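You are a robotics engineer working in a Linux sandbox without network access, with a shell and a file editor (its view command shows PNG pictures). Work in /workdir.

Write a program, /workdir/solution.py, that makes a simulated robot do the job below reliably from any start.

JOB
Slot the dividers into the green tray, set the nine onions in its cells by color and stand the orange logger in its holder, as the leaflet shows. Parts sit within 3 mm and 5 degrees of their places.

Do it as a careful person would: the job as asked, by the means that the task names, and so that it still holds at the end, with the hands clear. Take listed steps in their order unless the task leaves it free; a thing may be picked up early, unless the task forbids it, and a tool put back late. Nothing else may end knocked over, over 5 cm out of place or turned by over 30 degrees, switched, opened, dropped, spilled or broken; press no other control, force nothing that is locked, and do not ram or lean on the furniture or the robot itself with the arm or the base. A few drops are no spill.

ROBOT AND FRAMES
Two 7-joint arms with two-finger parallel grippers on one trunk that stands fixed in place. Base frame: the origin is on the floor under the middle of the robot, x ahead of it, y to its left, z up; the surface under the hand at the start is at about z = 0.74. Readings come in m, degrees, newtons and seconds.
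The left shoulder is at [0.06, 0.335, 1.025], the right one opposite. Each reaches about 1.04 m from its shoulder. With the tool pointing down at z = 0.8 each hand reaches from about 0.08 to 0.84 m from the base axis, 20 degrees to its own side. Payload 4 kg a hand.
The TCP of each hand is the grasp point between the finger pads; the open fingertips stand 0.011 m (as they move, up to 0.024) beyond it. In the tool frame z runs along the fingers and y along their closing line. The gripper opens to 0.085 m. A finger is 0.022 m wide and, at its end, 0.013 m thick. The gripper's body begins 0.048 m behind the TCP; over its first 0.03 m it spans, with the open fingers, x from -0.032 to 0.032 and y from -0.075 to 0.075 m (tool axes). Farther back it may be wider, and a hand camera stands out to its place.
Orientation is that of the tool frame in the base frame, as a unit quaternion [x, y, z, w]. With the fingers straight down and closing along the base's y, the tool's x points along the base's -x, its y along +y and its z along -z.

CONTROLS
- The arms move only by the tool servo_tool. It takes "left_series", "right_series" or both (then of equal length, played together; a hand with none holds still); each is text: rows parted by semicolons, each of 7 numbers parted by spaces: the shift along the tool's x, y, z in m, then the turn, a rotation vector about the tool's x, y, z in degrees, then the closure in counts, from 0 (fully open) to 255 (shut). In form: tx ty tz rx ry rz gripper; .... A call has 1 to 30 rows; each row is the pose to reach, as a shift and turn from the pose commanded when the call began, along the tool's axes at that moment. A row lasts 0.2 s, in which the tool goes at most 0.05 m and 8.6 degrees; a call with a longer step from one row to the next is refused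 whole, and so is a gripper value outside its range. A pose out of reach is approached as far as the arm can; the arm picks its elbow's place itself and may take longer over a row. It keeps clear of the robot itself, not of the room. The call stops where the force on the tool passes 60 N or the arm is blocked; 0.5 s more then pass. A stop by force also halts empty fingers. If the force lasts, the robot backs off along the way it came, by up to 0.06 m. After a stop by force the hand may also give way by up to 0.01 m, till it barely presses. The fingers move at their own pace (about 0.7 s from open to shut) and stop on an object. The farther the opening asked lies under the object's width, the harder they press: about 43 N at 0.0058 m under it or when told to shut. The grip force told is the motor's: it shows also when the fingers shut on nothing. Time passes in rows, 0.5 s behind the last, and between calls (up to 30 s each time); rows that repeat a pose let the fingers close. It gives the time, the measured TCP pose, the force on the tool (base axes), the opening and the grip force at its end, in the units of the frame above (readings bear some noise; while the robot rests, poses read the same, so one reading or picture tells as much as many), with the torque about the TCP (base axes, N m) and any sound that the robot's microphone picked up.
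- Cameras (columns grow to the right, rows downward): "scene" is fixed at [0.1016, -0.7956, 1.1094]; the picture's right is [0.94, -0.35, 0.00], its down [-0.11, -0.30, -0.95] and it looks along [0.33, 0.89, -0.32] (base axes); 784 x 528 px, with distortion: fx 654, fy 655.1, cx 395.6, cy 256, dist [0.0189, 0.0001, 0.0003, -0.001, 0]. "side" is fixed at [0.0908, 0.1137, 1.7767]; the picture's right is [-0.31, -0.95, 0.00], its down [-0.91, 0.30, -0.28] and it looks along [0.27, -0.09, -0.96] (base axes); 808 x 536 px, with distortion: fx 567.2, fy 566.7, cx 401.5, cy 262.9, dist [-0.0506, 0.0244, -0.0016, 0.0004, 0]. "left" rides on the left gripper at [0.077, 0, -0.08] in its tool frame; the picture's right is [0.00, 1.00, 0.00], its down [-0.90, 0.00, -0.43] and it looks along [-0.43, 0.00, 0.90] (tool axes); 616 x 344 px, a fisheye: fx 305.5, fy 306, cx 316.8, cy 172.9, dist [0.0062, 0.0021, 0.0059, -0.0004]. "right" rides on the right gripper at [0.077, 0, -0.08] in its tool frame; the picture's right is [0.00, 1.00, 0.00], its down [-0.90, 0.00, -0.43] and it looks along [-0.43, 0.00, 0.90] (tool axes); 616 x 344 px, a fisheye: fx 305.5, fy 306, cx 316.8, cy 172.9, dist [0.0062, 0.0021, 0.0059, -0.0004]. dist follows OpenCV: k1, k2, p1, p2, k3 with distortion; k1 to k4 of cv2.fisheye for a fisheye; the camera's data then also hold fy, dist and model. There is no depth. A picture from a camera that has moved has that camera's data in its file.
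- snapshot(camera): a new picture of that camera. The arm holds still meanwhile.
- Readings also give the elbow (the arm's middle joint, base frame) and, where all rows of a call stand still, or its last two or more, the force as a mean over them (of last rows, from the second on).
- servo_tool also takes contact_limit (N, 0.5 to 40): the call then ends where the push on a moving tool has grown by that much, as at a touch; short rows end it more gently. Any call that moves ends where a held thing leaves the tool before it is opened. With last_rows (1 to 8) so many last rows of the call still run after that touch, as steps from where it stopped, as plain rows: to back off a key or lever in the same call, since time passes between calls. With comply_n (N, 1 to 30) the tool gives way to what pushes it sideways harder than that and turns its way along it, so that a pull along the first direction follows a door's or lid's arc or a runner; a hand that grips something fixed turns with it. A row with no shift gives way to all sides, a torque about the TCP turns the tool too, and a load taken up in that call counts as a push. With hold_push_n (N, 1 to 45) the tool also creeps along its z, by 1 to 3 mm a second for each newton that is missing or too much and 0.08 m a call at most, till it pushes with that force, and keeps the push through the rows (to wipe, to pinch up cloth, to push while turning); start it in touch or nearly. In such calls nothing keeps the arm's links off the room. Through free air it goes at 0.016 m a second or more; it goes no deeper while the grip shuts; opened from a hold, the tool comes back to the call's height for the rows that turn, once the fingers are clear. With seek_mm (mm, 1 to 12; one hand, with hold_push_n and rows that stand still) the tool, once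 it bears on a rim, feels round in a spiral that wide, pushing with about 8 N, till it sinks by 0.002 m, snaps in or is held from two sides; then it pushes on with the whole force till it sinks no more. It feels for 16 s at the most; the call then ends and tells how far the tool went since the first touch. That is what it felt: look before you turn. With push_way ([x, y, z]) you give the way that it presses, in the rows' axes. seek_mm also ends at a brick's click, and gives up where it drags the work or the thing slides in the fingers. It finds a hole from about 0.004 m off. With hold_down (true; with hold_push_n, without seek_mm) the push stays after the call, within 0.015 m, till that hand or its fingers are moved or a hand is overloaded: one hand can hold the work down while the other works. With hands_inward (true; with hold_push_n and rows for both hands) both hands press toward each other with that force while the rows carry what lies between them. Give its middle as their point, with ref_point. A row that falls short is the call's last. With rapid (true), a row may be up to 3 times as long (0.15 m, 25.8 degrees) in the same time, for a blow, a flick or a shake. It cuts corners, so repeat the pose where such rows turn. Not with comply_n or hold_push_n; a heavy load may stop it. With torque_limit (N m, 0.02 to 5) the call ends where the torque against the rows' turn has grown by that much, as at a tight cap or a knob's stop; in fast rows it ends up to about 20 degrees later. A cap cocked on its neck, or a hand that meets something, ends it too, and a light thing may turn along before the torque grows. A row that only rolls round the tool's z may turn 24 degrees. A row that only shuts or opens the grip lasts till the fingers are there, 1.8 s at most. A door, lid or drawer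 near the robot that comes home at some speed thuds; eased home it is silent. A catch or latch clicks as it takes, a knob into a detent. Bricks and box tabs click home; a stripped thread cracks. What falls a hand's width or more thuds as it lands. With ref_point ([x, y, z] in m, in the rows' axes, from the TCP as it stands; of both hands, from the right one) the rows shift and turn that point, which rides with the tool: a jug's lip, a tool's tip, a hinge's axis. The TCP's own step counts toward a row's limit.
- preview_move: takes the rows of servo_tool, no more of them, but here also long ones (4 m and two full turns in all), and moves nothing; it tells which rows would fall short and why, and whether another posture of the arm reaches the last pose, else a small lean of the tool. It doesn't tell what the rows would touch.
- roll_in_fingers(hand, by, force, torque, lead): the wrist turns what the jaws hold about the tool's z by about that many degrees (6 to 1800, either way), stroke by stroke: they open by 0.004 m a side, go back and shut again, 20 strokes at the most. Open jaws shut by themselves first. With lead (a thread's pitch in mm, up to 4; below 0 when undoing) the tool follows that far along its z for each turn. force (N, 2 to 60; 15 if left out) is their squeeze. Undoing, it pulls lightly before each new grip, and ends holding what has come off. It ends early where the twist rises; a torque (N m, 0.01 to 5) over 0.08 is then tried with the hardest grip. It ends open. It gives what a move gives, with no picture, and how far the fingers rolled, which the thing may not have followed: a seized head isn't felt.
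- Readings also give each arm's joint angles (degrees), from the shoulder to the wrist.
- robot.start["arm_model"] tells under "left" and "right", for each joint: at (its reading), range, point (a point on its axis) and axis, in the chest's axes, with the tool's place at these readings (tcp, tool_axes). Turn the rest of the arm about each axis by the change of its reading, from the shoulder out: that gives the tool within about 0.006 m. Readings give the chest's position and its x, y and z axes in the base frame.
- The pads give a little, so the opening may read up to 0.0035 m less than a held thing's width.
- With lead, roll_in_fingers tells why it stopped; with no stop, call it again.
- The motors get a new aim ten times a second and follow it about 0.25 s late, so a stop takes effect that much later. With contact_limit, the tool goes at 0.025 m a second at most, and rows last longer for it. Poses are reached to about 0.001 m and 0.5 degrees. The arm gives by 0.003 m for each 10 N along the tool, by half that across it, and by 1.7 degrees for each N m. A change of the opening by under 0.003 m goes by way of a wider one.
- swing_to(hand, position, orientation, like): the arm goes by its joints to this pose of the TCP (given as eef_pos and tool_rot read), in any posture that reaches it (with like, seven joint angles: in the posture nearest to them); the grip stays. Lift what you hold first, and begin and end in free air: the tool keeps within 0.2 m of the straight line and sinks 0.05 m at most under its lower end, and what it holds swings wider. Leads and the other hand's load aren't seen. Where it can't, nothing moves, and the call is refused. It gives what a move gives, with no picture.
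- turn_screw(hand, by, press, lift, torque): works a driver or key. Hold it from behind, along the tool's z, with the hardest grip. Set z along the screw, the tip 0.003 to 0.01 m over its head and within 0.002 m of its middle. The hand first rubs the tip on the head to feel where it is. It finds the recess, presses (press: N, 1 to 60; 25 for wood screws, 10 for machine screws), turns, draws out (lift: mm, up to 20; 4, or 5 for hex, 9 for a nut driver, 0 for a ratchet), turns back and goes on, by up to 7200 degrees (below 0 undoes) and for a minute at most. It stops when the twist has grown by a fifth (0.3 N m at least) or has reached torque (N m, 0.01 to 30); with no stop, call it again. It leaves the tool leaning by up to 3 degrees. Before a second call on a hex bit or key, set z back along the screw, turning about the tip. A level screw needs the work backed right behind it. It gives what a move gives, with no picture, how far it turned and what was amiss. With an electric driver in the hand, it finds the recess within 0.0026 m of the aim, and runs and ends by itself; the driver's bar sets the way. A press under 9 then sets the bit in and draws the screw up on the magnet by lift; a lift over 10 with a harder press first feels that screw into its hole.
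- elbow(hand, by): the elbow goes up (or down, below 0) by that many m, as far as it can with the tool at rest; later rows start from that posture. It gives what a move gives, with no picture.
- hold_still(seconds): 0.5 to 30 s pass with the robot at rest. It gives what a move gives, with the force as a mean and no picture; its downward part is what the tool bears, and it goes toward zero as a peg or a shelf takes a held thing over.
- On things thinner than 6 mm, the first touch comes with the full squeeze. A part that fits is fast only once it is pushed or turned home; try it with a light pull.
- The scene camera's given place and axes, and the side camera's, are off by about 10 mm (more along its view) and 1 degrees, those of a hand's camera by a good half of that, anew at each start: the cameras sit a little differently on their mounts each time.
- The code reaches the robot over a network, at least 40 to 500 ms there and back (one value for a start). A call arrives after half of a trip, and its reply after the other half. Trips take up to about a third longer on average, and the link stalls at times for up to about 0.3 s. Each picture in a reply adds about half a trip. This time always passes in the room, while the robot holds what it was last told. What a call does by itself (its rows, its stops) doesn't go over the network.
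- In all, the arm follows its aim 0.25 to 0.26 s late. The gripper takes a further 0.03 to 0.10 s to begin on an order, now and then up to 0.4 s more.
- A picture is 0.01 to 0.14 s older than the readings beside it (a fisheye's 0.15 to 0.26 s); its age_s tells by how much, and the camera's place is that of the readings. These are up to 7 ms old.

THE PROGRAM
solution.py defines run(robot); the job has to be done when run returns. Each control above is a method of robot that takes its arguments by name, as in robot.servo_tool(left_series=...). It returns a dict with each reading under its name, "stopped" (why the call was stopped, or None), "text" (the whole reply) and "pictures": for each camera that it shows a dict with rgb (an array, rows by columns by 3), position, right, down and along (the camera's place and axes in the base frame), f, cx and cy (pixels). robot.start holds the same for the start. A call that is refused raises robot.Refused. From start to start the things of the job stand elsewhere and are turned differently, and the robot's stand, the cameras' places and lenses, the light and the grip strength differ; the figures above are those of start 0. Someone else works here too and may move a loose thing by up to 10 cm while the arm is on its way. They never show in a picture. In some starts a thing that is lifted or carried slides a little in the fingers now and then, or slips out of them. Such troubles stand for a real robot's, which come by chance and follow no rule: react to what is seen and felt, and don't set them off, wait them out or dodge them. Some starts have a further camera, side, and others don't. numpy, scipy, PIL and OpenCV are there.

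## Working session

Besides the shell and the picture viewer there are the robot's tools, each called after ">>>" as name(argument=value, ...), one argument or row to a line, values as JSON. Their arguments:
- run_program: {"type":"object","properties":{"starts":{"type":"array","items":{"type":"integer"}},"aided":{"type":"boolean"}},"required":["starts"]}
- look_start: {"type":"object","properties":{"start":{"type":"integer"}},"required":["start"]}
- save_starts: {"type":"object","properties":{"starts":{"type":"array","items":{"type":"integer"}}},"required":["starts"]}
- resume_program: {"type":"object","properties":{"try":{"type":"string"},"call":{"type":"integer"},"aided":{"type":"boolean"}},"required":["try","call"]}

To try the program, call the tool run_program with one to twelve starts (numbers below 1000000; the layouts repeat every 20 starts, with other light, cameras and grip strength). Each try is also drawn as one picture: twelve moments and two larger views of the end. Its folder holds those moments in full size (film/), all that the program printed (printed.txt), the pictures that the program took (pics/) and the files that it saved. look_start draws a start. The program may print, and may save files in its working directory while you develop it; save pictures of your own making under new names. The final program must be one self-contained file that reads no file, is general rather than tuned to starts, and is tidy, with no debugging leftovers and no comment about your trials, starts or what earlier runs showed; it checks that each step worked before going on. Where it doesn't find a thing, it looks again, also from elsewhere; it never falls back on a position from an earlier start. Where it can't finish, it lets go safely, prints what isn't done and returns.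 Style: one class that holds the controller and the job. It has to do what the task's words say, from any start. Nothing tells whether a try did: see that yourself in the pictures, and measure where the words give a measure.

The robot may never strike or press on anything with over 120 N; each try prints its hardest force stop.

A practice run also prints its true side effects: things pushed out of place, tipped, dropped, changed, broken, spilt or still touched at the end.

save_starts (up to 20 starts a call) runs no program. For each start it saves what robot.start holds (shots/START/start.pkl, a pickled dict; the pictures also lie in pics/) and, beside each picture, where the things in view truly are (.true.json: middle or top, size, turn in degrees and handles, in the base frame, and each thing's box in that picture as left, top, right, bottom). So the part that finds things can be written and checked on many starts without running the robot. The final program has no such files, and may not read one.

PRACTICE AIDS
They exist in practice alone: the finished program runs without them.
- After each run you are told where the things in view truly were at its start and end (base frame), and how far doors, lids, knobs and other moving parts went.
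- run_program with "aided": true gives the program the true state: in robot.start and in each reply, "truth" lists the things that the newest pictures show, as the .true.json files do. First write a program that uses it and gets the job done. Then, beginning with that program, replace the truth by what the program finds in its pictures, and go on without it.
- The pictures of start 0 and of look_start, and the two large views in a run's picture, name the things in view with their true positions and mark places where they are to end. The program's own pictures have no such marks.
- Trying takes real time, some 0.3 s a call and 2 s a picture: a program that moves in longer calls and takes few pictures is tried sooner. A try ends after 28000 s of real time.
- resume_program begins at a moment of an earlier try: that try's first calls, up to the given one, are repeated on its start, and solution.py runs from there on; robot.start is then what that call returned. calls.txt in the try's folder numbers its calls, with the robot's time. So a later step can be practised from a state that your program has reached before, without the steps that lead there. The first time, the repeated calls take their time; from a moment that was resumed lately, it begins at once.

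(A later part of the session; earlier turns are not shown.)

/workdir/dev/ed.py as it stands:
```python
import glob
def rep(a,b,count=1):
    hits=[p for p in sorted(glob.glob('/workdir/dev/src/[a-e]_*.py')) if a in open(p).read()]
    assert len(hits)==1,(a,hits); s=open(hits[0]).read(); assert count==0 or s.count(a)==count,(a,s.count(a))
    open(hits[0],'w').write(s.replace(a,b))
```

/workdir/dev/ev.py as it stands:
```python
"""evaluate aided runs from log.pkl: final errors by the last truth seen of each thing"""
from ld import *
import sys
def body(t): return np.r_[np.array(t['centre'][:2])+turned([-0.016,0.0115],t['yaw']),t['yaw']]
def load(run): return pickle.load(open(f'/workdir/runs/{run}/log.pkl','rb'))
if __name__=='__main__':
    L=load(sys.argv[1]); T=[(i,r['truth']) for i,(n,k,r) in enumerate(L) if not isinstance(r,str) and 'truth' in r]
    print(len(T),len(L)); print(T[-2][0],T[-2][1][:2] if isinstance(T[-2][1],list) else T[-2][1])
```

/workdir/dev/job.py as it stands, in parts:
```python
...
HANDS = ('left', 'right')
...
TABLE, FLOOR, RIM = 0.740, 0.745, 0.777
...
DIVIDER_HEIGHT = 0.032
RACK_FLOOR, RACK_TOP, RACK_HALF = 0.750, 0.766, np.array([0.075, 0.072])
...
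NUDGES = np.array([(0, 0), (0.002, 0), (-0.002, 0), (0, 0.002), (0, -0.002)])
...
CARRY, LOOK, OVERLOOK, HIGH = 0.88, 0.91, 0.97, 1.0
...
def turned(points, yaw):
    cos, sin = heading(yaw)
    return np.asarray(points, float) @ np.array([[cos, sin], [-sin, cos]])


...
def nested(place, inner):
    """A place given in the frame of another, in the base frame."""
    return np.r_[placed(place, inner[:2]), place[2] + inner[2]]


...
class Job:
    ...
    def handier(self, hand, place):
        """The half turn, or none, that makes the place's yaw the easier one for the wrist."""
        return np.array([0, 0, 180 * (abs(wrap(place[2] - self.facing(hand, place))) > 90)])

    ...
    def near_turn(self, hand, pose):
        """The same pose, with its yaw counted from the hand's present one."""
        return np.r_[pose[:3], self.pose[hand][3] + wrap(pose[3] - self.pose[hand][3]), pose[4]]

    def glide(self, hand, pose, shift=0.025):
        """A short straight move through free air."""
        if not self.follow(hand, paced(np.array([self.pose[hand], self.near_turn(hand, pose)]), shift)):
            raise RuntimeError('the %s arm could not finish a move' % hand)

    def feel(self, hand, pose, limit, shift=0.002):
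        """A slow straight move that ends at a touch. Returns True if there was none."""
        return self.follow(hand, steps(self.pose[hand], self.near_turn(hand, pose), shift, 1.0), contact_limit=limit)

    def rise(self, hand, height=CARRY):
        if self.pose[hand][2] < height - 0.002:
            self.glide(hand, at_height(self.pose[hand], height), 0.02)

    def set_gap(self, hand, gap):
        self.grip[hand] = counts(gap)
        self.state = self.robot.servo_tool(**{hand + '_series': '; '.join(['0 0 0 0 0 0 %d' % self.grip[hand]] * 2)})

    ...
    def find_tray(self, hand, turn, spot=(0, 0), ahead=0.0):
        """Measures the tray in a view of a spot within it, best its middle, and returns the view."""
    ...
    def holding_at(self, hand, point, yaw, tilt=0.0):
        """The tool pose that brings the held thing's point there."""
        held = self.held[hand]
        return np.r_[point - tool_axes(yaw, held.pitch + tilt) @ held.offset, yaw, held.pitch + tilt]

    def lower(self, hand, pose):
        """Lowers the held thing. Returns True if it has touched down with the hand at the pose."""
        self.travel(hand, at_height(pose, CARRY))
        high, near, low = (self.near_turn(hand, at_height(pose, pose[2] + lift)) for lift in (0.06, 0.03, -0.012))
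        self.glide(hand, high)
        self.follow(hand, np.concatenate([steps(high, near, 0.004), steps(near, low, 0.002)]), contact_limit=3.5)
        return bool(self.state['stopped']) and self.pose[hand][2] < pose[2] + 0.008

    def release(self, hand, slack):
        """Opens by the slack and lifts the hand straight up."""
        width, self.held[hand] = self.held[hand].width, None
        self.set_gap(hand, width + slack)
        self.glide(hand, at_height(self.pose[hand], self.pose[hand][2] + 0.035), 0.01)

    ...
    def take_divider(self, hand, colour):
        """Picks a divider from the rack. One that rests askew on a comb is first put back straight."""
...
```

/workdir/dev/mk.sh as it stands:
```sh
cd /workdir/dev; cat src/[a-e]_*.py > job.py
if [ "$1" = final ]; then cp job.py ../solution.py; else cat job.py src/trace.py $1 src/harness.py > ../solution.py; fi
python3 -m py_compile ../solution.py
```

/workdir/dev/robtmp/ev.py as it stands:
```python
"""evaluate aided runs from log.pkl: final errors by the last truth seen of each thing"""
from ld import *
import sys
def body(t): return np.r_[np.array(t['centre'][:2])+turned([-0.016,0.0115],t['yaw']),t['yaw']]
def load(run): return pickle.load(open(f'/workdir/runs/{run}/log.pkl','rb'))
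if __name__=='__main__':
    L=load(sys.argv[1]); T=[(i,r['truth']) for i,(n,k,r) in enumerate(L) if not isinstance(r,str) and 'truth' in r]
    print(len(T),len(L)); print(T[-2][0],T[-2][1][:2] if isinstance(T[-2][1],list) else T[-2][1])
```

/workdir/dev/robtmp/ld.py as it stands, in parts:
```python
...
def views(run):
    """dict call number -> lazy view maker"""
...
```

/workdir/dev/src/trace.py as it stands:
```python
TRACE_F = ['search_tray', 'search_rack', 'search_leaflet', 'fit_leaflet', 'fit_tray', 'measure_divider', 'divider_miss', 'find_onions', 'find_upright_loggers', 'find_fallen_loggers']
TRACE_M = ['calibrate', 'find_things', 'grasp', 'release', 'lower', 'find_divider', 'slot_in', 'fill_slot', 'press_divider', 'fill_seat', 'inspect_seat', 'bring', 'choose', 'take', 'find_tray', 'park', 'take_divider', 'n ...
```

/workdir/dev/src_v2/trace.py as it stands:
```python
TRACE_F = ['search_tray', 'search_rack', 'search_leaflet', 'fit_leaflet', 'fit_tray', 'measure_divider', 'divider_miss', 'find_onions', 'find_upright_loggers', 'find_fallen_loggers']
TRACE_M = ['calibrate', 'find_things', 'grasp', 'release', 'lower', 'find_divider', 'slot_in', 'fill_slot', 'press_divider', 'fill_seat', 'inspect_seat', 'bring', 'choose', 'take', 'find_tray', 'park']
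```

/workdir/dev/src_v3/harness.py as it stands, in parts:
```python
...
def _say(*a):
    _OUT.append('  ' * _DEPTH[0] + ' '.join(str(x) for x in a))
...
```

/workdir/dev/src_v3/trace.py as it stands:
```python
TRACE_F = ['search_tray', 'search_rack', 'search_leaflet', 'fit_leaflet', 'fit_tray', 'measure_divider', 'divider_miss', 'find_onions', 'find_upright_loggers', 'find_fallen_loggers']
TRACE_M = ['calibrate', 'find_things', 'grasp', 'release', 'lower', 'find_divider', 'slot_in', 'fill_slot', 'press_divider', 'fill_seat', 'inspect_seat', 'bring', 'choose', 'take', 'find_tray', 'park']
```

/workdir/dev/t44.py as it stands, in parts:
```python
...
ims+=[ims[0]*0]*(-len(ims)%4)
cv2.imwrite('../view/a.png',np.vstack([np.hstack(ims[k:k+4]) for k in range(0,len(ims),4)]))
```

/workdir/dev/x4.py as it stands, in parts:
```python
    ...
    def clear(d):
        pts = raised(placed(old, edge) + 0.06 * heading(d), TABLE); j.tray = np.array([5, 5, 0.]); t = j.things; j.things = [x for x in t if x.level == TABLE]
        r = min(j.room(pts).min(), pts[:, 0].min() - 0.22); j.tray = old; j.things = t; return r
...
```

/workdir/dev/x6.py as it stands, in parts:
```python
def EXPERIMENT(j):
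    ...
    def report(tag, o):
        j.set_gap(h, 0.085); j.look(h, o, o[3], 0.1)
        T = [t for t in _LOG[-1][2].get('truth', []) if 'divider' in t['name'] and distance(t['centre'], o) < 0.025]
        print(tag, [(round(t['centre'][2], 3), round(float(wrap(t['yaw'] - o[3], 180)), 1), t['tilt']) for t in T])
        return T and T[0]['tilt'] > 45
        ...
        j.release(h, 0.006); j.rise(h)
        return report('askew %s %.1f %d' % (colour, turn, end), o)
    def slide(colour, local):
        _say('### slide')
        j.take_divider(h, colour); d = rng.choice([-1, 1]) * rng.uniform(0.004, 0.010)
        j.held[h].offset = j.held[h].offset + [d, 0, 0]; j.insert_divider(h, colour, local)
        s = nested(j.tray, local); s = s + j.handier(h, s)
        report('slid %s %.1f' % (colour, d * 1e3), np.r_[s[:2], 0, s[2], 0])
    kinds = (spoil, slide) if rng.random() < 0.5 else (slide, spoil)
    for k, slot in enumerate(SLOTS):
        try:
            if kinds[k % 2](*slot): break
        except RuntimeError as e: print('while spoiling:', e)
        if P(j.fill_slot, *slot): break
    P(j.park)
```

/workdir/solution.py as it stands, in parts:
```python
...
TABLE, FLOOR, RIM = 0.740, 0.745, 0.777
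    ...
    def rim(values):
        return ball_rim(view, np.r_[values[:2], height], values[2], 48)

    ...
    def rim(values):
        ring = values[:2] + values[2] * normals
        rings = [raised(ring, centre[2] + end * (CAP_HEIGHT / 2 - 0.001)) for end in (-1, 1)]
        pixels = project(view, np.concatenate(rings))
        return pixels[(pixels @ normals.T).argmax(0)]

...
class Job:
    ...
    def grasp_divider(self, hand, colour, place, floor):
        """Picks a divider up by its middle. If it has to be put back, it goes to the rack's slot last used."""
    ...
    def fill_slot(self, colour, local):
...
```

```bash
cd /workdir; f() { grep -v "^ *#[0-9]* snap\|find_tray\|fit_tray\|> slot_in\|< find_div\|> nearest\|> grasp(" runs/028_start$1/trace.txt | grep -v "^ *#[0-9]* [lr].*[0-9]\] $" | sed 's/^ *//; s/ M \[.*gap/ gap/; s/ J \[[^]]*\]//; s/  */ /g; s/(left hand): the force.*//' | awk '/### /{n++} n>='$2 | cut -c1-130 | head -$3; }; echo 702; f 702 2 38; echo 703; f 703 3 36; echo 705; f 705 1 34
```

```text
702
### slide
> take_divider(left, white)
> find_divider(left, white)
= search_rack([view]) -> [ 0.432 0.346 36. ]
= measure_divider(view, [ 0.4637 0.3023 216. ], white) -> [ 0.468 0.2991 219.6619]
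< nearest_slot [ 0.4655 0.3026 215.5416]
> grasp_divider(left, white, [ 0.468 0.2991 219.6619], 0.75)
> lower(left, [ 0.4655 0.3026 0.784 215.5416 0. ])
#99 l t253 [0.4654, 0.3033, 0.7929] F [1.0, 1.6, -0.7] gap 0.0038 STOP row 20 
< lower False
> lower(left, [ 0.4639 0.3014 0.784 215.5416 0. ])
#103 l t264 [0.4639, 0.3012, 0.7839] F [-0.8, -0.2, 0.9] gap 0.0038 STOP row 25 
< lower True
> release(left, 0.016)
> find_divider(left, white)
= search_rack([view]) -> [ 0.432 0.346 36. ]
= measure_divider(view, [ 0.4637 0.3023 216. ], white) -> None
= search_rack([view]) -> [ 0.432 0.346 36. ]
= measure_divider(view, [ 0.4637 0.3023 216. ], white) -> [ 0.4622 0.3007 215.3125]
< nearest_slot [ 0.4622 0.3007 215.3125]
> grasp_divider(left, white, [ 0.4622 0.3007 215.3125], 0.75)
#127 l t317 [0.4867, -0.0178, 0.7955] F [-0.2, -1.1, 0.9] gap 0.0038 STOP row 6 
< slot_in False
#134 l t334 [0.4837, -0.0198, 0.7953] F [0.4, -0.4, 0.9] gap 0.0038 STOP row 5 
< slot_in False
#141 l t351 [0.4874, -0.0182, 0.7955] F [-0.3, 0.2, 1.3] gap 0.0038 STOP row 4 
< slot_in False
#148 l t369 [0.4849, -0.0201, 0.7951] F [0.5, 0.2, 0.5] gap 0.0038 STOP row 5 
< slot_in False
#155 l t387 [0.4862, -0.0159, 0.7951] F [-1.2, 0.6, 0.1] gap 0.0038 STOP row 5 
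< slot_in False
> lower(left, [ 0.4622 0.3007 0.784 215.3125 0. ])
#159 l t399 [0.4626, 0.3009, 0.8028] F [-0.2, -0.6, 1.2] gap 0.0038 STOP row 15 
< lower False
> lower(left, [ 0.4605 0.2996 0.784 215.3125 0. ])
#163 l t409 [0.4601, 0.2982, 0.7927] F [-0.6, -1.2, 0.7] gap 0.0038 STOP row 21 
< lower False
> lower(left, [ 0.4638 0.3019 0.784 215.3125 0. ])
703
### spoil
> take_divider(left, blue)
> find_divider(left, blue)
= search_rack([view]) -> [ 0.364 0.414 -30. ]
= measure_divider(view, [ 0.391 0.4608 150. ], blue) -> [ 0.3893 0.4617 151.3748]
< nearest_slot [ 0.3893 0.4617 151.3748]
> grasp_divider(left, blue, [ 0.3893 0.4617 151.3748], 0.75)
> release(left, 0.006)
> fill_slot(blue, [0.04, 0.0, 90.0])
= divider_miss(view, [ 0.3626 0.1006 356.1137], blue) -> inf
> take_divider(left, blue)
> find_divider(left, blue)
= search_rack([view]) -> [ 0.364 0.418 -27. ]
= measure_divider(view, [ 0.3885 0.4661 153. ], blue) -> [ 0.3923 0.4648 155.0618]
< nearest_slot [ 0.3903 0.4612 151.3748]
> grasp_divider(left, blue, [ 0.3923 0.4648 155.0618], 0.75)
> lower(left, [ 0.3903 0.4612 0.784 151.3748 0. ])
#246 l t508 [0.3903, 0.461, 0.7837] F [0.1, 0.5, -0.3] gap 0.004 STOP row 26 
< lower True
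> release(left, 0.016)
> find_divider(left, blue)
= search_rack([view]) -> [ 0.368 0.414 -30. ]
= measure_divider(view, [ 0.395 0.4608 150. ], blue) -> None
= measure_divider(view, [ 0.377 0.4296 150. ], blue) -> None
= search_rack([view]) -> [ 0.368 0.414 -30. ]
= measure_divider(view, [ 0.395 0.4608 150. ], blue) -> None
= measure_divider(view, [ 0.377 0.4296 150. ], blue) -> None
= search_rack([view]) -> [ 0.368 0.414 -30. ]
= measure_divider(view, [ 0.395 0.4608 150. ], blue) -> None
= measure_divider(view, [ 0.377 0.4296 150. ], blue) -> None
! find_divider RuntimeError('no blue divider was found in the rack')
! take_divider RuntimeError('no blue divider was found in the rack')
! fill_slot RuntimeError('no blue divider was found in the rack')
> fill_slot(blue, [0.04, 0.0, 90.0])
= divider_miss(view, [ 0.3629 0.1007 356.1337], blue) -> inf
> take_divider(left, blue)
705
### spoil
> take_divider(left, white)
> find_divider(left, white)
= search_rack([view]) -> [ 0.352 0.442 -15. ]
= measure_divider(view, [ 0.338 0.3898 165. ], white) -> [ 0.337 0.3909 164.7708]
< nearest_slot [ 0.337 0.3909 164.7708]
> grasp_divider(left, white, [ 0.337 0.3909 164.7708], 0.75)
> release(left, 0.006)
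> fill_slot(white, [0.0, 0.037, 0.0])
= divider_miss(view, [ 0.4011 0.1787 273.4224], white) -> inf
> take_divider(left, white)
> find_divider(left, white)
= search_rack([view]) -> [ 0.344 0.446 -15. ]
= measure_divider(view, [ 0.3393 0.4286 165. ], white) -> [ 0.3464 0.4254 164.7708]
< nearest_slot [ 0.3464 0.4254 164.7708]
> grasp_divider(left, white, [ 0.3464 0.4254 164.7708], 0.75)
#66 l t162 [0.3462, 0.425, 0.7851] F [-0.3, 0.2, 1.4] gap 0.02 STOP row 11 
! grasp RuntimeError('the fingers met something above the white divider')
! grasp_divider RuntimeError('the fingers met something above the white divider')
! take_divider RuntimeError('the fingers met something above the white divider')
! fill_slot RuntimeError('the fingers met something above the white divider')
> fill_slot(white, [0.0, 0.037, 0.0])
= divider_miss(view, [ 0.4013 0.1787 273.4578], white) -> inf
> take_divider(left, white)
> find_divider(left, white)
= search_rack([view]) -> [ 0.352 0.442 -15. ]
= measure_divider(view, [ 0.3473 0.4246 165. ], white) -> [ 0.3463 0.4257 164.7708]
< nearest_slot [ 0.3463 0.4257 164.7708]
> grasp_divider(left, white, [ 0.3463 0.4257 164.7708], 0.75)
#89 l t209 [0.4015, 0.1772, 0.783] F [1.4, -0.6, 0.1] gap 0.0041 STOP row 10 
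< slot_in True
> release(left, 0.012)
= divider_miss(view, [ 0.4016 0.1767 273.1549], white) -> 0.0008
### slide
```

```bash
cd /workdir/dev; cat > e8.py <<'EOF'
from ed import rep
rep('''    def let_go(self):
        """Puts back whatever the hands hold and lifts them clear."""
        for hand in HANDS:
            held = self.held[hand]
            if held:
                for nudge in turned(NUDGES, held.origin[3]):
                    if self.lower(hand, held.origin + np.r_[nudge, 0, 0, 0]):
                        break
                self.release(hand, held.slack)
''','''    def put_back(self, hand):
        """Returns the held thing and sways it between the loosened fingers, so that it settles where it was."""
        held = self.held[hand]
        self.lower(hand, held.origin)
        self.set_gap(hand, held.width + 0.004)
        for aside in (0, 0.004, -0.004, 0):
            self.feel(hand, held.origin + np.r_[turned([0, aside], held.origin[3]), 0, 0, 0], 3)
        self.release(hand, held.slack)

    def let_go(self):
        """Puts back whatever the hands hold and lifts them clear."""
        for hand in HANDS:
            if self.held[hand]:
                self.put_back(hand)
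''')
rep('''        top = RACK_FLOOR + DIVIDER_HEIGHT - 0.002
        for height in (LOOK''','''        top = RACK_FLOOR + DIVIDER_HEIGHT - 0.002
        self.set_gap(hand, 0.085)
        for height in (LOOK''')
EOF
python3 e8.py; sed -i "s/'nearest_slot'/'nearest_slot', 'put_back'/" src/trace.py
python3 - <<'EOF'
s=open('/workdir/dev/x6.py').read()
s=s.replace("""    kinds = (spoil, slide) if rng.random() < 0.5 else (slide, spoil)
""","""    def onrim(colour, local):
        _say('### onrim')
        j.take_divider(h, colour); local = local + j.handier(h, nested(j.tray, local)); j.find_tray(h, local[2], local[:2], 0.11)
        s = nested(nested(j.tray, local), [0.005, 0, 0])
        def pose(z, tilt): return j.near_turn(h, j.holding_at(h, np.r_[s[:2], z], s[2], tilt))
        j.glide(h, pose(RIM + 0.03, 4)); j.feel(h, pose(RIM - 0.002, 4), 3); j.release(h, 0.006); j.rise(h)
        return report('on rim %s' % colour, np.r_[s[:2], 0, s[2], 0])
    kinds = [(spoil, slide, onrim, slide), (onrim, spoil, slide, onrim), (slide, onrim, spoil, spoil)][rng.integers(3)]
""").replace("kinds[k % 2]","kinds[k]")
open('/workdir/dev/x6.py','w').write(s)
EOF
sh mk.sh x6.py; awk 'length>120' job.py
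```

```text
(no output)
```

>>> run_program(
  starts=[702,707,708,709],
  aided=true,
)

```text
start 702: the program ran to its end; ended at 855 s after 373 calls; force stops 0; side effects: none; picture: runs/029_start702/film.png
truly, at the start (base frame, m): trial tray middle [0.49, 0.008, 0.758], turned 2.0 degrees; white divider middle [0.442, 0.329, 0.766], turned 36.0 degrees; blue divider middle [0.401, 0.388, 0.766], turned 36.0 degrees; white divider middle [0.463, 0.3, 0.766], turned 36.0 degrees; blue divider middle [0.422, 0.358, 0.766], turned 36.0 degrees; humidity logger middle [0.622, 0.28, 0.769], turned 180.0 degrees; small white onion middle [0.472, -0.252, 0.761], turned -107.0 degrees; small brown onion middle [0.539, -0.344, 0.762], turned -113.0 degrees; small red onion middle [0.292, -0.172, 0.761], turned 58.0 degrees; small brown onion middle [0.486, -0.169, 0.762], turned 16.0 degrees; small red onion middle [0.416, -0.427, 0.761], turned 159.0 degrees; small white onion middle [0.702, -0.23, 0.761], turned 124.0 degrees; small red onion middle [0.405, -0.332, 0.761], turned 64.0 degrees; small white onion middle [0.397, -0.205, 0.761], turned 3.0 degrees; small brown onion middle [0.328, -0.291, 0.762], turned -166.0 degrees; leaflet middle [0.812, 0.114, 0.873], turned -84.0 degrees
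truly, at the end (base frame, m): trial tray middle [0.493, 0.004, 0.758], turned 2.0 degrees; white divider middle [0.479, -0.022, 0.761], turned 2.0 degrees; blue divider middle [0.517, 0.016, 0.761], turned -88.0 degrees; white divider middle [0.476, 0.052, 0.761], turned 2.0 degrees; blue divider middle [0.437, 0.013, 0.761], turned -88.0 degrees; humidity logger middle [0.622, 0.28, 0.769], turned 180.0 degrees; small white onion middle [0.472, -0.252, 0.761], turned -107.0 degrees; small brown onion middle [0.539, -0.344, 0.762], turned -113.0 degrees; small red onion middle [0.292, -0.172, 0.761], turned 58.0 degrees; small brown onion middle [0.486, -0.169, 0.762], turned 16.0 degrees; small red onion middle [0.416, -0.427, 0.761], turned 159.0 degrees; small white onion middle [0.702, -0.23, 0.761], turned 124.0 degrees; small red onion middle [0.405, -0.332, 0.761], turned 64.0 degrees; small white onion middle [0.397, -0.205, 0.761], turned 3.0 degrees; small brown onion middle [0.328, -0.291, 0.762], turned -166.0 degrees; driver module middle [0.364, 0.571, 0.764], turned -90.0 degrees
truly, parts that move: brown mailer left inner wall turns from 90 (shut) to 0 (open) degrees: 0 at the start, 0 to 0 on the way, 0 at the end
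askew white -3.8 1 [(0.771, -3.3, 5)]
while spoiling: the white divider would not go into its slot
on rim blue [(0.781, -0.2, 6)]
A step failed: the blue divider would not go home and was taken out again.
while spoiling: the blue divider would not go into its slot
calls 374 secs 833 fails ["'the blue divider would not go home and was take"]

start 707: the program ran to its end; ended at 349 s after 169 calls; force stops 0; side effects: none; picture: runs/029_start707/film.png
truly, at the start (base frame, m): trial tray middle [0.538, 0.111, 0.758], turned -87.0 degrees; white divider middle [0.495, 0.366, 0.766], turned 5.0 degrees; blue divider middle [0.489, 0.438, 0.766], turned 5.0 degrees; white divider middle [0.499, 0.331, 0.766], turned 5.0 degrees; blue divider middle [0.492, 0.402, 0.766], turned 5.0 degrees; humidity logger middle [0.777, 0.331, 0.769], turned -133.0 degrees; small white onion middle [0.436, -0.218, 0.761], turned -118.0 degrees; small brown onion middle [0.574, -0.301, 0.762], turned -96.0 degrees; small red onion middle [0.38, -0.103, 0.761], turned -151.0 degrees; small brown onion middle [0.545, -0.09, 0.762], turned -8.0 degrees; small red onion middle [0.455, -0.402, 0.761], turned 169.0 degrees; small white onion middle [0.666, -0.153, 0.761], turned 176.0 degrees; small red onion middle [0.386, -0.313, 0.761], turned -26.0 degrees; small white onion middle [0.469, -0.108, 0.761], turned 65.0 degrees; small brown onion middle [0.357, -0.198, 0.762], turned 90.0 degrees; wooden comb stand middle [0.494, 0.384, 0.75], turned -85.0 degrees
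truly, at the end (base frame, m): trial tray middle [0.538, 0.111, 0.758], turned -87.0 degrees; white divider middle [0.495, 0.366, 0.766], turned 5.0 degrees; blue divider middle [0.489, 0.438, 0.766], turned 5.0 degrees; white divider middle [0.496, 0.343, 0.762], turned 4.0 degrees; blue divider middle [0.492, 0.402, 0.766], turned 5.0 degrees; humidity logger middle [0.777, 0.331, 0.769], turned -133.0 degrees; small white onion middle [0.436, -0.218, 0.761], turned -118.0 degrees; small brown onion middle [0.574, -0.301, 0.762], turned -96.0 degrees; small red onion middle [0.38, -0.103, 0.761], turned -151.0 degrees; small brown onion middle [0.545, -0.09, 0.762], turned -8.0 degrees; small red onion middle [0.455, -0.402, 0.761], turned 169.0 degrees; small white onion middle [0.666, -0.153, 0.761], turned 176.0 degrees; small red onion middle [0.386, -0.313, 0.761], turned -26.0 degrees; small white onion middle [0.469, -0.108, 0.761], turned 65.0 degrees; small brown onion middle [0.357, -0.198, 0.762], turned 90.0 degrees; driver module middle [0.414, 0.621, 0.764], turned -90.0 degrees
truly, parts that move: brown mailer left inner wall turns from 90 (shut) to 0 (open) degrees: 0 at the start, 0 to 0 on the way, 0 at the end
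while spoiling: the white divider would not go into its slot
A step failed: the white divider slipped out of the fingers.
A step failed: the fingers met something above the white divider.
A step failed: the fingers met something above the white divider.
A step failed: the fingers met something above the white divider.
A step failed: the fingers met something above the white divider.
A step failed: the fingers met something above the white divider.
FAULT fill_slot ('white', (0.0, 0.037, 0.0)) the fingers met something above the white divider
calls 170 secs 373 fails ["'the fingers met something above the white divid", "'the white divider slipped out of the fingers')"]

start 708: the program ran to its end; ended at 803 s after 357 calls; force stops 0; side effects: none; picture: runs/029_start708/film.png
truly, at the start (base frame, m): trial tray middle [0.431, 0.117, 0.758], turned -90.0 degrees; white divider middle [0.352, 0.352, 0.766], turned -20.0 degrees; blue divider middle [0.377, 0.419, 0.766], turned -20.0 degrees; white divider middle [0.339, 0.318, 0.766], turned -20.0 degrees; blue divider middle [0.364, 0.385, 0.766], turned -20.0 degrees; humidity logger middle [0.507, 0.289, 0.769], turned 58.0 degrees; small white onion middle [0.352, -0.248, 0.761], turned -101.0 degrees; small brown onion middle [0.549, -0.205, 0.762], turned -102.0 degrees; small red onion middle [0.278, -0.111, 0.761], turned 161.0 degrees; small brown onion middle [0.5, -0.111, 0.762], turned 24.0 degrees; small red onion middle [0.316, -0.406, 0.761], turned 80.0 degrees; small white onion middle [0.465, -0.236, 0.761], turned 117.0 degrees; small red onion middle [0.547, -0.366, 0.761], turned 140.0 degrees; small white onion middle [0.368, -0.105, 0.761], turned 121.0 degrees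; small brown onion middle [0.275, -0.209, 0.762], turned 64.0 degrees; wooden comb stand middle [0.358, 0.369, 0.75], turned -110.0 degrees
truly, at the end (base frame, m): trial tray middle [0.434, 0.113, 0.758], turned -90.0 degrees; white divider middle [0.408, 0.129, 0.761], turned -90.0 degrees; blue divider middle [0.445, 0.089, 0.761], turned 0.0 degrees; white divider middle [0.482, 0.129, 0.761], turned -90.0 degrees; blue divider middle [0.445, 0.169, 0.761], turned 0.0 degrees; humidity logger middle [0.507, 0.289, 0.769], turned 58.0 degrees; small white onion middle [0.352, -0.248, 0.761], turned -101.0 degrees; small brown onion middle [0.549, -0.205, 0.762], turned -102.0 degrees; small red onion middle [0.278, -0.111, 0.761], turned 161.0 degrees; small brown onion middle [0.5, -0.111, 0.762], turned 24.0 degrees; small red onion middle [0.316, -0.406, 0.761], turned 80.0 degrees; small white onion middle [0.465, -0.236, 0.761], turned 117.0 degrees; small red onion middle [0.547, -0.366, 0.761], turned 140.0 degrees; small white onion middle [0.368, -0.105, 0.761], turned 121.0 degrees; small brown onion middle [0.275, -0.209, 0.762], turned 64.0 degrees; air nozzle middle [0.369, 0.621, 0.763], turned 180.0 degrees
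truly, parts that move: brown mailer left inner wall turns from 90 (shut) to 0 (open) degrees: 0 at the start, 0 to 0 on the way, 0 at the end
while spoiling: the white divider would not go into its slot
on rim white [(0.777, 0.2, 8)]
A step failed: the white divider would not go home and was taken out again.
askew blue -4.0 1 [(0.772, -3.7, 5)]
askew blue -3.4 1 [(0.776, -3.7, 0)]
calls 358 secs 765 fails ["'the white divider would not go home and was tak"]

start 709: the program ran to its end; ended at 625 s after 306 calls; force stops 0; side effects: none; picture: runs/029_start709/film.png
truly, at the start (base frame, m): trial tray middle [0.404, 0.114, 0.758], turned -171.0 degrees; white divider middle [0.422, 0.345, 0.766], turned 17.0 degrees; blue divider middle [0.401, 0.414, 0.766], turned 17.0 degrees; white divider middle [0.432, 0.31, 0.766], turned 17.0 degrees; blue divider middle [0.411, 0.379, 0.766], turned 17.0 degrees; humidity logger middle [0.589, 0.304, 0.769], turned 146.0 degrees; small white onion middle [0.391, -0.229, 0.761], turned -97.0 degrees; small brown onion middle [0.472, -0.234, 0.762], turned -108.0 degrees; small red onion middle [0.266, -0.108, 0.761], turned 147.0 degrees; small brown onion middle [0.474, -0.146, 0.762], turned 27.0 degrees; small red onion middle [0.326, -0.381, 0.761], turned -120.0 degrees; small white onion middle [0.639, -0.229, 0.761], turned 73.0 degrees; small red onion middle [0.406, -0.397, 0.761], turned 63.0 degrees; small white onion middle [0.361, -0.129, 0.761], turned 155.0 degrees; small brown onion middle [0.305, -0.214, 0.762], turned 66.0 degrees; leaflet middle [0.764, 0.116, 0.873], turned -91.0 degrees
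truly, at the end (base frame, m): trial tray middle [0.407, 0.115, 0.758], turned -172.0 degrees; white divider middle [0.429, 0.07, 0.761], turned 8.0 degrees; blue divider middle [0.384, 0.101, 0.761], turned -82.0 degrees; white divider middle [0.418, 0.143, 0.761], turned 8.0 degrees; blue divider middle [0.463, 0.113, 0.761], turned -82.0 degrees; humidity logger middle [0.589, 0.304, 0.769], turned 146.0 degrees; small white onion middle [0.391, -0.229, 0.761], turned -97.0 degrees; small brown onion middle [0.472, -0.234, 0.762], turned -108.0 degrees; small red onion middle [0.266, -0.108, 0.761], turned 147.0 degrees; small brown onion middle [0.474, -0.146, 0.762], turned 27.0 degrees; small red onion middle [0.326, -0.381, 0.761], turned -120.0 degrees; small white onion middle [0.639, -0.229, 0.761], turned 73.0 degrees; small red onion middle [0.406, -0.397, 0.761], turned 63.0 degrees; small white onion middle [0.361, -0.129, 0.761], turned 155.0 degrees; small brown onion middle [0.305, -0.214, 0.762], turned 66.0 degrees; air nozzle middle [0.369, 0.621, 0.763], turned 180.0 degrees
truly, parts that move: brown mailer left inner wall turns from 90 (shut) to 0 (open) degrees: 0 at the start, 0 to 0 on the way, 0 at the end
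on rim white [(0.777, 0.1, 8)]
A step failed: the white divider would not go home and was taken out again.
askew white -3.6 1 [(0.776, -3.6, 0)]
slid blue 4.3 [(0.761, 0.2, 0)]
on rim blue [(0.781, 0.3, 6)]
A step failed: the blue divider would not go home and was taken out again.
calls 307 secs 587 fails ["'the blue divider would not go home and was take", "'the white divider would not go home and was tak"]
```

```bash
cd /workdir; grep -v "find_tray\|fit_tray\|> slot_in\|< find_div\|> nearest\|> grasp(" runs/029_start707/trace.txt | sed 's/^ *//; s/ M \[.*gap/ gap/; s/ J \[[^]]*\]//; s/  */ /g; s/(left hand): the force.*//; s/ F \[[^]]*\]//' | awk '/> put_back/{n++} n>=1' | cut -c1-100 | grep -v "0\.8[78].. *\] gap\|0\.9... *\] gap" | head -36; cd dev; python3 - <<'EOF'
from ev import *
run='029_start707'; out,get=views(run); L=load(run); ims=[]
for n in out:
    if ('measure_div' in out[n][3] or 'search_rack' in out[n][3]) and n>60 and len(ims)<4:
        im=cv2.imread(out[n][1])[:300,130:500].copy(); cv2.putText(im,str(n),(5,290),0,.6,(0,255,255)); ims.append(im); print(n,[(t['centre'],t['yaw'],t['tilt']) for t in L[n][2]['truth'] if t['name']=='white divider'])
cv2.imwrite('../view/a.png',np.hstack(ims))
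EOF
```

```text
> put_back(left)
> lower(left, [ 0.4986 0.3308 0.784 184.8542 0. ])
! lower RuntimeError('the white divider slipped out of the fingers')
! put_back RuntimeError('the white divider slipped out of the fingers')
> fill_slot(white, [0.0, 0.037, 0.0])
#86 snap left
#88 snap left
= divider_miss(view, [ 0.5845 0.1292 273.2703], white) -> inf
> take_divider(left, white)
> find_divider(left, white)
#91 snap left
= search_rack([view]) -> [0.496 0.386 6. ]
#93 snap left
= measure_divider(view, [ 0.5016 0.3323 186. ], white) -> None
#95 snap left
= measure_divider(view, [ 0.4979 0.3681 186. ], white) -> [ 0.4954 0.3675 185.0833]
< nearest_slot [ 0.4954 0.3675 185.0833]
> grasp_divider(left, white, [ 0.4954 0.3675 185.0833], 0.75)
#98 l t232 [0.495, 0.3679, 0.8242] gap 0.0194 
#99 l t235 [0.4953, 0.3679, 0.7877] gap 0.0194 STOP row 11 
! grasp RuntimeError('the fingers met something above the white divider')
! grasp_divider RuntimeError('the fingers met something above the white divider')
! take_divider RuntimeError('the fingers met something above the white divider')
! fill_slot RuntimeError('the fingers met something above the white divider')
#100 l t237 [0.4941, 0.369, 0.88] gap 0.0194 
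> fill_slot(white, [0.0, 0.037, 0.0])
#103 snap left
#105 snap left
= divider_miss(view, [ 0.5845 0.129 273.2763], white) -> inf
> take_divider(left, white)
> find_divider(left, white)
#108 snap left
= search_rack([view]) -> [0.496 0.386 6. ]
#110 snap left
= measure_divider(view, [ 0.5016 0.3323 186. ], white) -> None
#112 snap left
91 [([0.495, 0.366, 0.766], 5.0, 0), ([0.496, 0.343, 0.762], 4.0, 90)]
93 [([0.495, 0.366, 0.766], 5.0, 0), ([0.496, 0.343, 0.762], 4.0, 90)]
95 [([0.495, 0.366, 0.766], 5.0, 0), ([0.496, 0.343, 0.762], 4.0, 90)]
108 [([0.495, 0.366, 0.766], 5.0, 0), ([0.496, 0.343, 0.762], 4.0, 90)]
```

View /workdir/view/a.png

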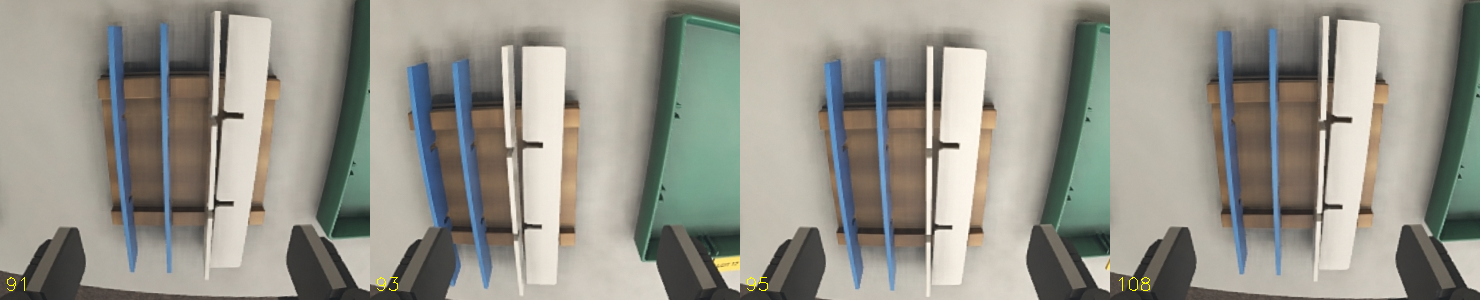

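```bash
cd /workdir; grep -B3 -A8 -m1 "> put_back" runs/029_start707/trace.txt | sed 's/^ *//; s/ J \[[^]]*\]//; s/  */ /g' | cut -c1-170; grep -B5 -m1 "slipped" runs/028_start706/trace.txt | sed 's/^ *//; s/ J \[[^]]*\]//; s/  */ /g' | cut -c1-150; grep -B3 -m1 "lower RuntimeError('the logger slipped" runs/016_start14/trace.txt | sed 's/^ *//; s/ J \[[^]]*\]//; s/  */ /g' | cut -c1-150;  grep -h "slipped" runs/*/trace.txt | sed 's/^ *//' | grep -v "fill_s\|take\|bring\|grasp_div\|put_back" | sort | uniq -c
```

```text
#79 l t202 [0.586, 0.1369, 0.7977] F [-0.3, 0.1, 0.1] M [-0.02, 0.0, -0.02] gap 0.0043 
#80 l t203 [0.5866, 0.1362, 0.7965] F [-0.1, 0.5, 0.5] M [0.12, 0.03, -0.01] gap 0.0043 STOP row 4 (left hand): the force on the tool changed by as much as w
< slot_in False
> put_back(left)
> lower(left, [ 0.4986 0.3308 0.784 184.8542 0. ])
#81 l t205 [0.5873, 0.1377, 0.8789] F [-0.3, -0.3, -1.4] M [0.0, -0.02, 0.0] gap 0.0043 
#82 l t209 [0.4993, 0.3317, 0.8803] F [-0.4, 0.1, 0.2] M [0.01, 0.0, -0.01] gap 0.0002 
! lower RuntimeError('the white divider slipped out of the fingers')
! put_back RuntimeError('the white divider slipped out of the fingers')
#83 l t210 [0.4993, 0.3315, 0.8801] F [0.08, -0.05, 0.2] M [0.03, -0.01, -0.03] gap 0.0081 
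> fill_slot(white, [0.0, 0.037, 0.0])
#84 l t212 [0.4994, 0.3315, 0.8801] F [0.03, 0.24, -0.13] M [-0.01, 0.01, 0.02] gap 0.0852 
#247 l t612 [0.4145, 0.4757, 0.8796] F [0.5, 0.7, 0.0] M [0.0, -0.02, -0.01] gap 0.0201 
#248 l t614 [0.4142, 0.4759, 0.8228] F [-1.0, 0.2, -0.7] M [-0.01, 0.01, 0.02] gap 0.0201 
#249 l t618 [0.4144, 0.4761, 0.785] F [0.5, -0.1, 0.1] M [-0.04, -0.03, 0.01] gap 0.0201 
#250 l t619 [0.4142, 0.4761, 0.7849] F [-0.36, -0.02, 0.19] M [0.01, 0.0, -0.01] gap 0.0039 
#251 l t622 [0.4153, 0.476, 0.8142] F [0.4, 0.6, 0.2] M [0.0, 0.03, 0.01] gap 0.0 STOP row 7 (left hand): the held thing left the tool; the commanded 
! grasp RuntimeError('the blue divider slipped out of the fingers')
< take {cost=98.5563 pick={cost=6.9862 hand=left pose=[ 0.3063 -0.2842 0.7699 370. 20. ] thing=<logger 0.3127 -0.2831 z0.740 r0.0120 lying190>} place=
> lower(left, [ 0.3656 -0.1357 0.7912 205.0041 -69.9002])
#427 l t963 [0.3165, -0.2604, 0.8787] F [0.8, -0.1, -0.6] M [-0.03, 0.09, 0.01] gap 0.0002 STOP row 7 (left hand): the held thing left the tool; the c
! lower RuntimeError('the logger slipped out of the fingers')
      2 ! fit_divider RuntimeError('the blue divider slipped out of the fingers')
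      4 ! grasp RuntimeError('the blue divider slipped out of the fingers')
      1 ! grasp RuntimeError('the logger slipped out of the fingers')
      3 ! grasp RuntimeError('the white divider slipped out of the fingers')
      1 ! lower RuntimeError('the logger slipped out of the fingers')
      1 ! lower RuntimeError('the white divider slipped out of the fingers')
      1 RuntimeError: the blue divider slipped out of the fingers
      1 RuntimeError: the logger slipped out of the fingers
      2 raise RuntimeError('the %s slipped out of the fingers' % lost.name)
```

```bash
cd /workdir/dev; cat > e9.py <<'EOF'
from ed import rep
rep('''            if np.isinf(miss):
                raise RuntimeError('the %s divider is not in its slot' % colour)
            if miss > FELT_TOLERANCE:
                self.grasp_divider(hand, colour, slot, FLOOR)
                raise RuntimeError('the %s divider would not go home and was taken out again' % colour)
''','''            if FELT_TOLERANCE < miss < np.inf and self.rack_slot is not None:
                self.grasp_divider(hand, colour, slot, FLOOR)
                self.put_back(hand)
            if miss > FELT_TOLERANCE:
                raise RuntimeError('a %s divider is not home in its slot' % colour)
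''')
rep('''    def fill_slot(self, colour, local):
''','''    def fill_slot(self, colour, local):
        """Slots a divider in. If it doesn't look home it is pressed, and if it doesn't feel so, taken out again."""
''')
rep("""FELT_TOLERANCE = 0.002
""","""# How far a divider that is home may feel off the height of the rim.
FELT_TOLERANCE = 0.002
""")
EOF
python3 e9.py; sh mk.sh final; awk 'length>120' ../solution.py; python3 unused.py; wc -l ../solution.py; sed -n '/# Dividers/,/# Onions and logger/p' ../solution.py | sed -n '1,8p;118,140p'
```

```text
unused method __init__
unused global run
1342 ../solution.py
    # Dividers

    def find_divider(self, hand, colour):
        """The place of a divider of this colour in the rack, with its yaw as the hand should take it."""
        top = RACK_FLOOR + DIVIDER_HEIGHT - 0.002
        self.set_gap(hand, 0.085)
        for height in (LOOK, LOOK + 0.03, OVERLOOK):
            before = self.rack + self.handier(hand, self.rack)
            if FELT_TOLERANCE < miss < np.inf and self.rack_slot is not None:
                self.grasp_divider(hand, colour, slot, FLOOR)
                self.put_back(hand)
            if miss > FELT_TOLERANCE:
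                raise RuntimeError('a %s divider is not home in its slot' % colour)

    # Onions and logger
```

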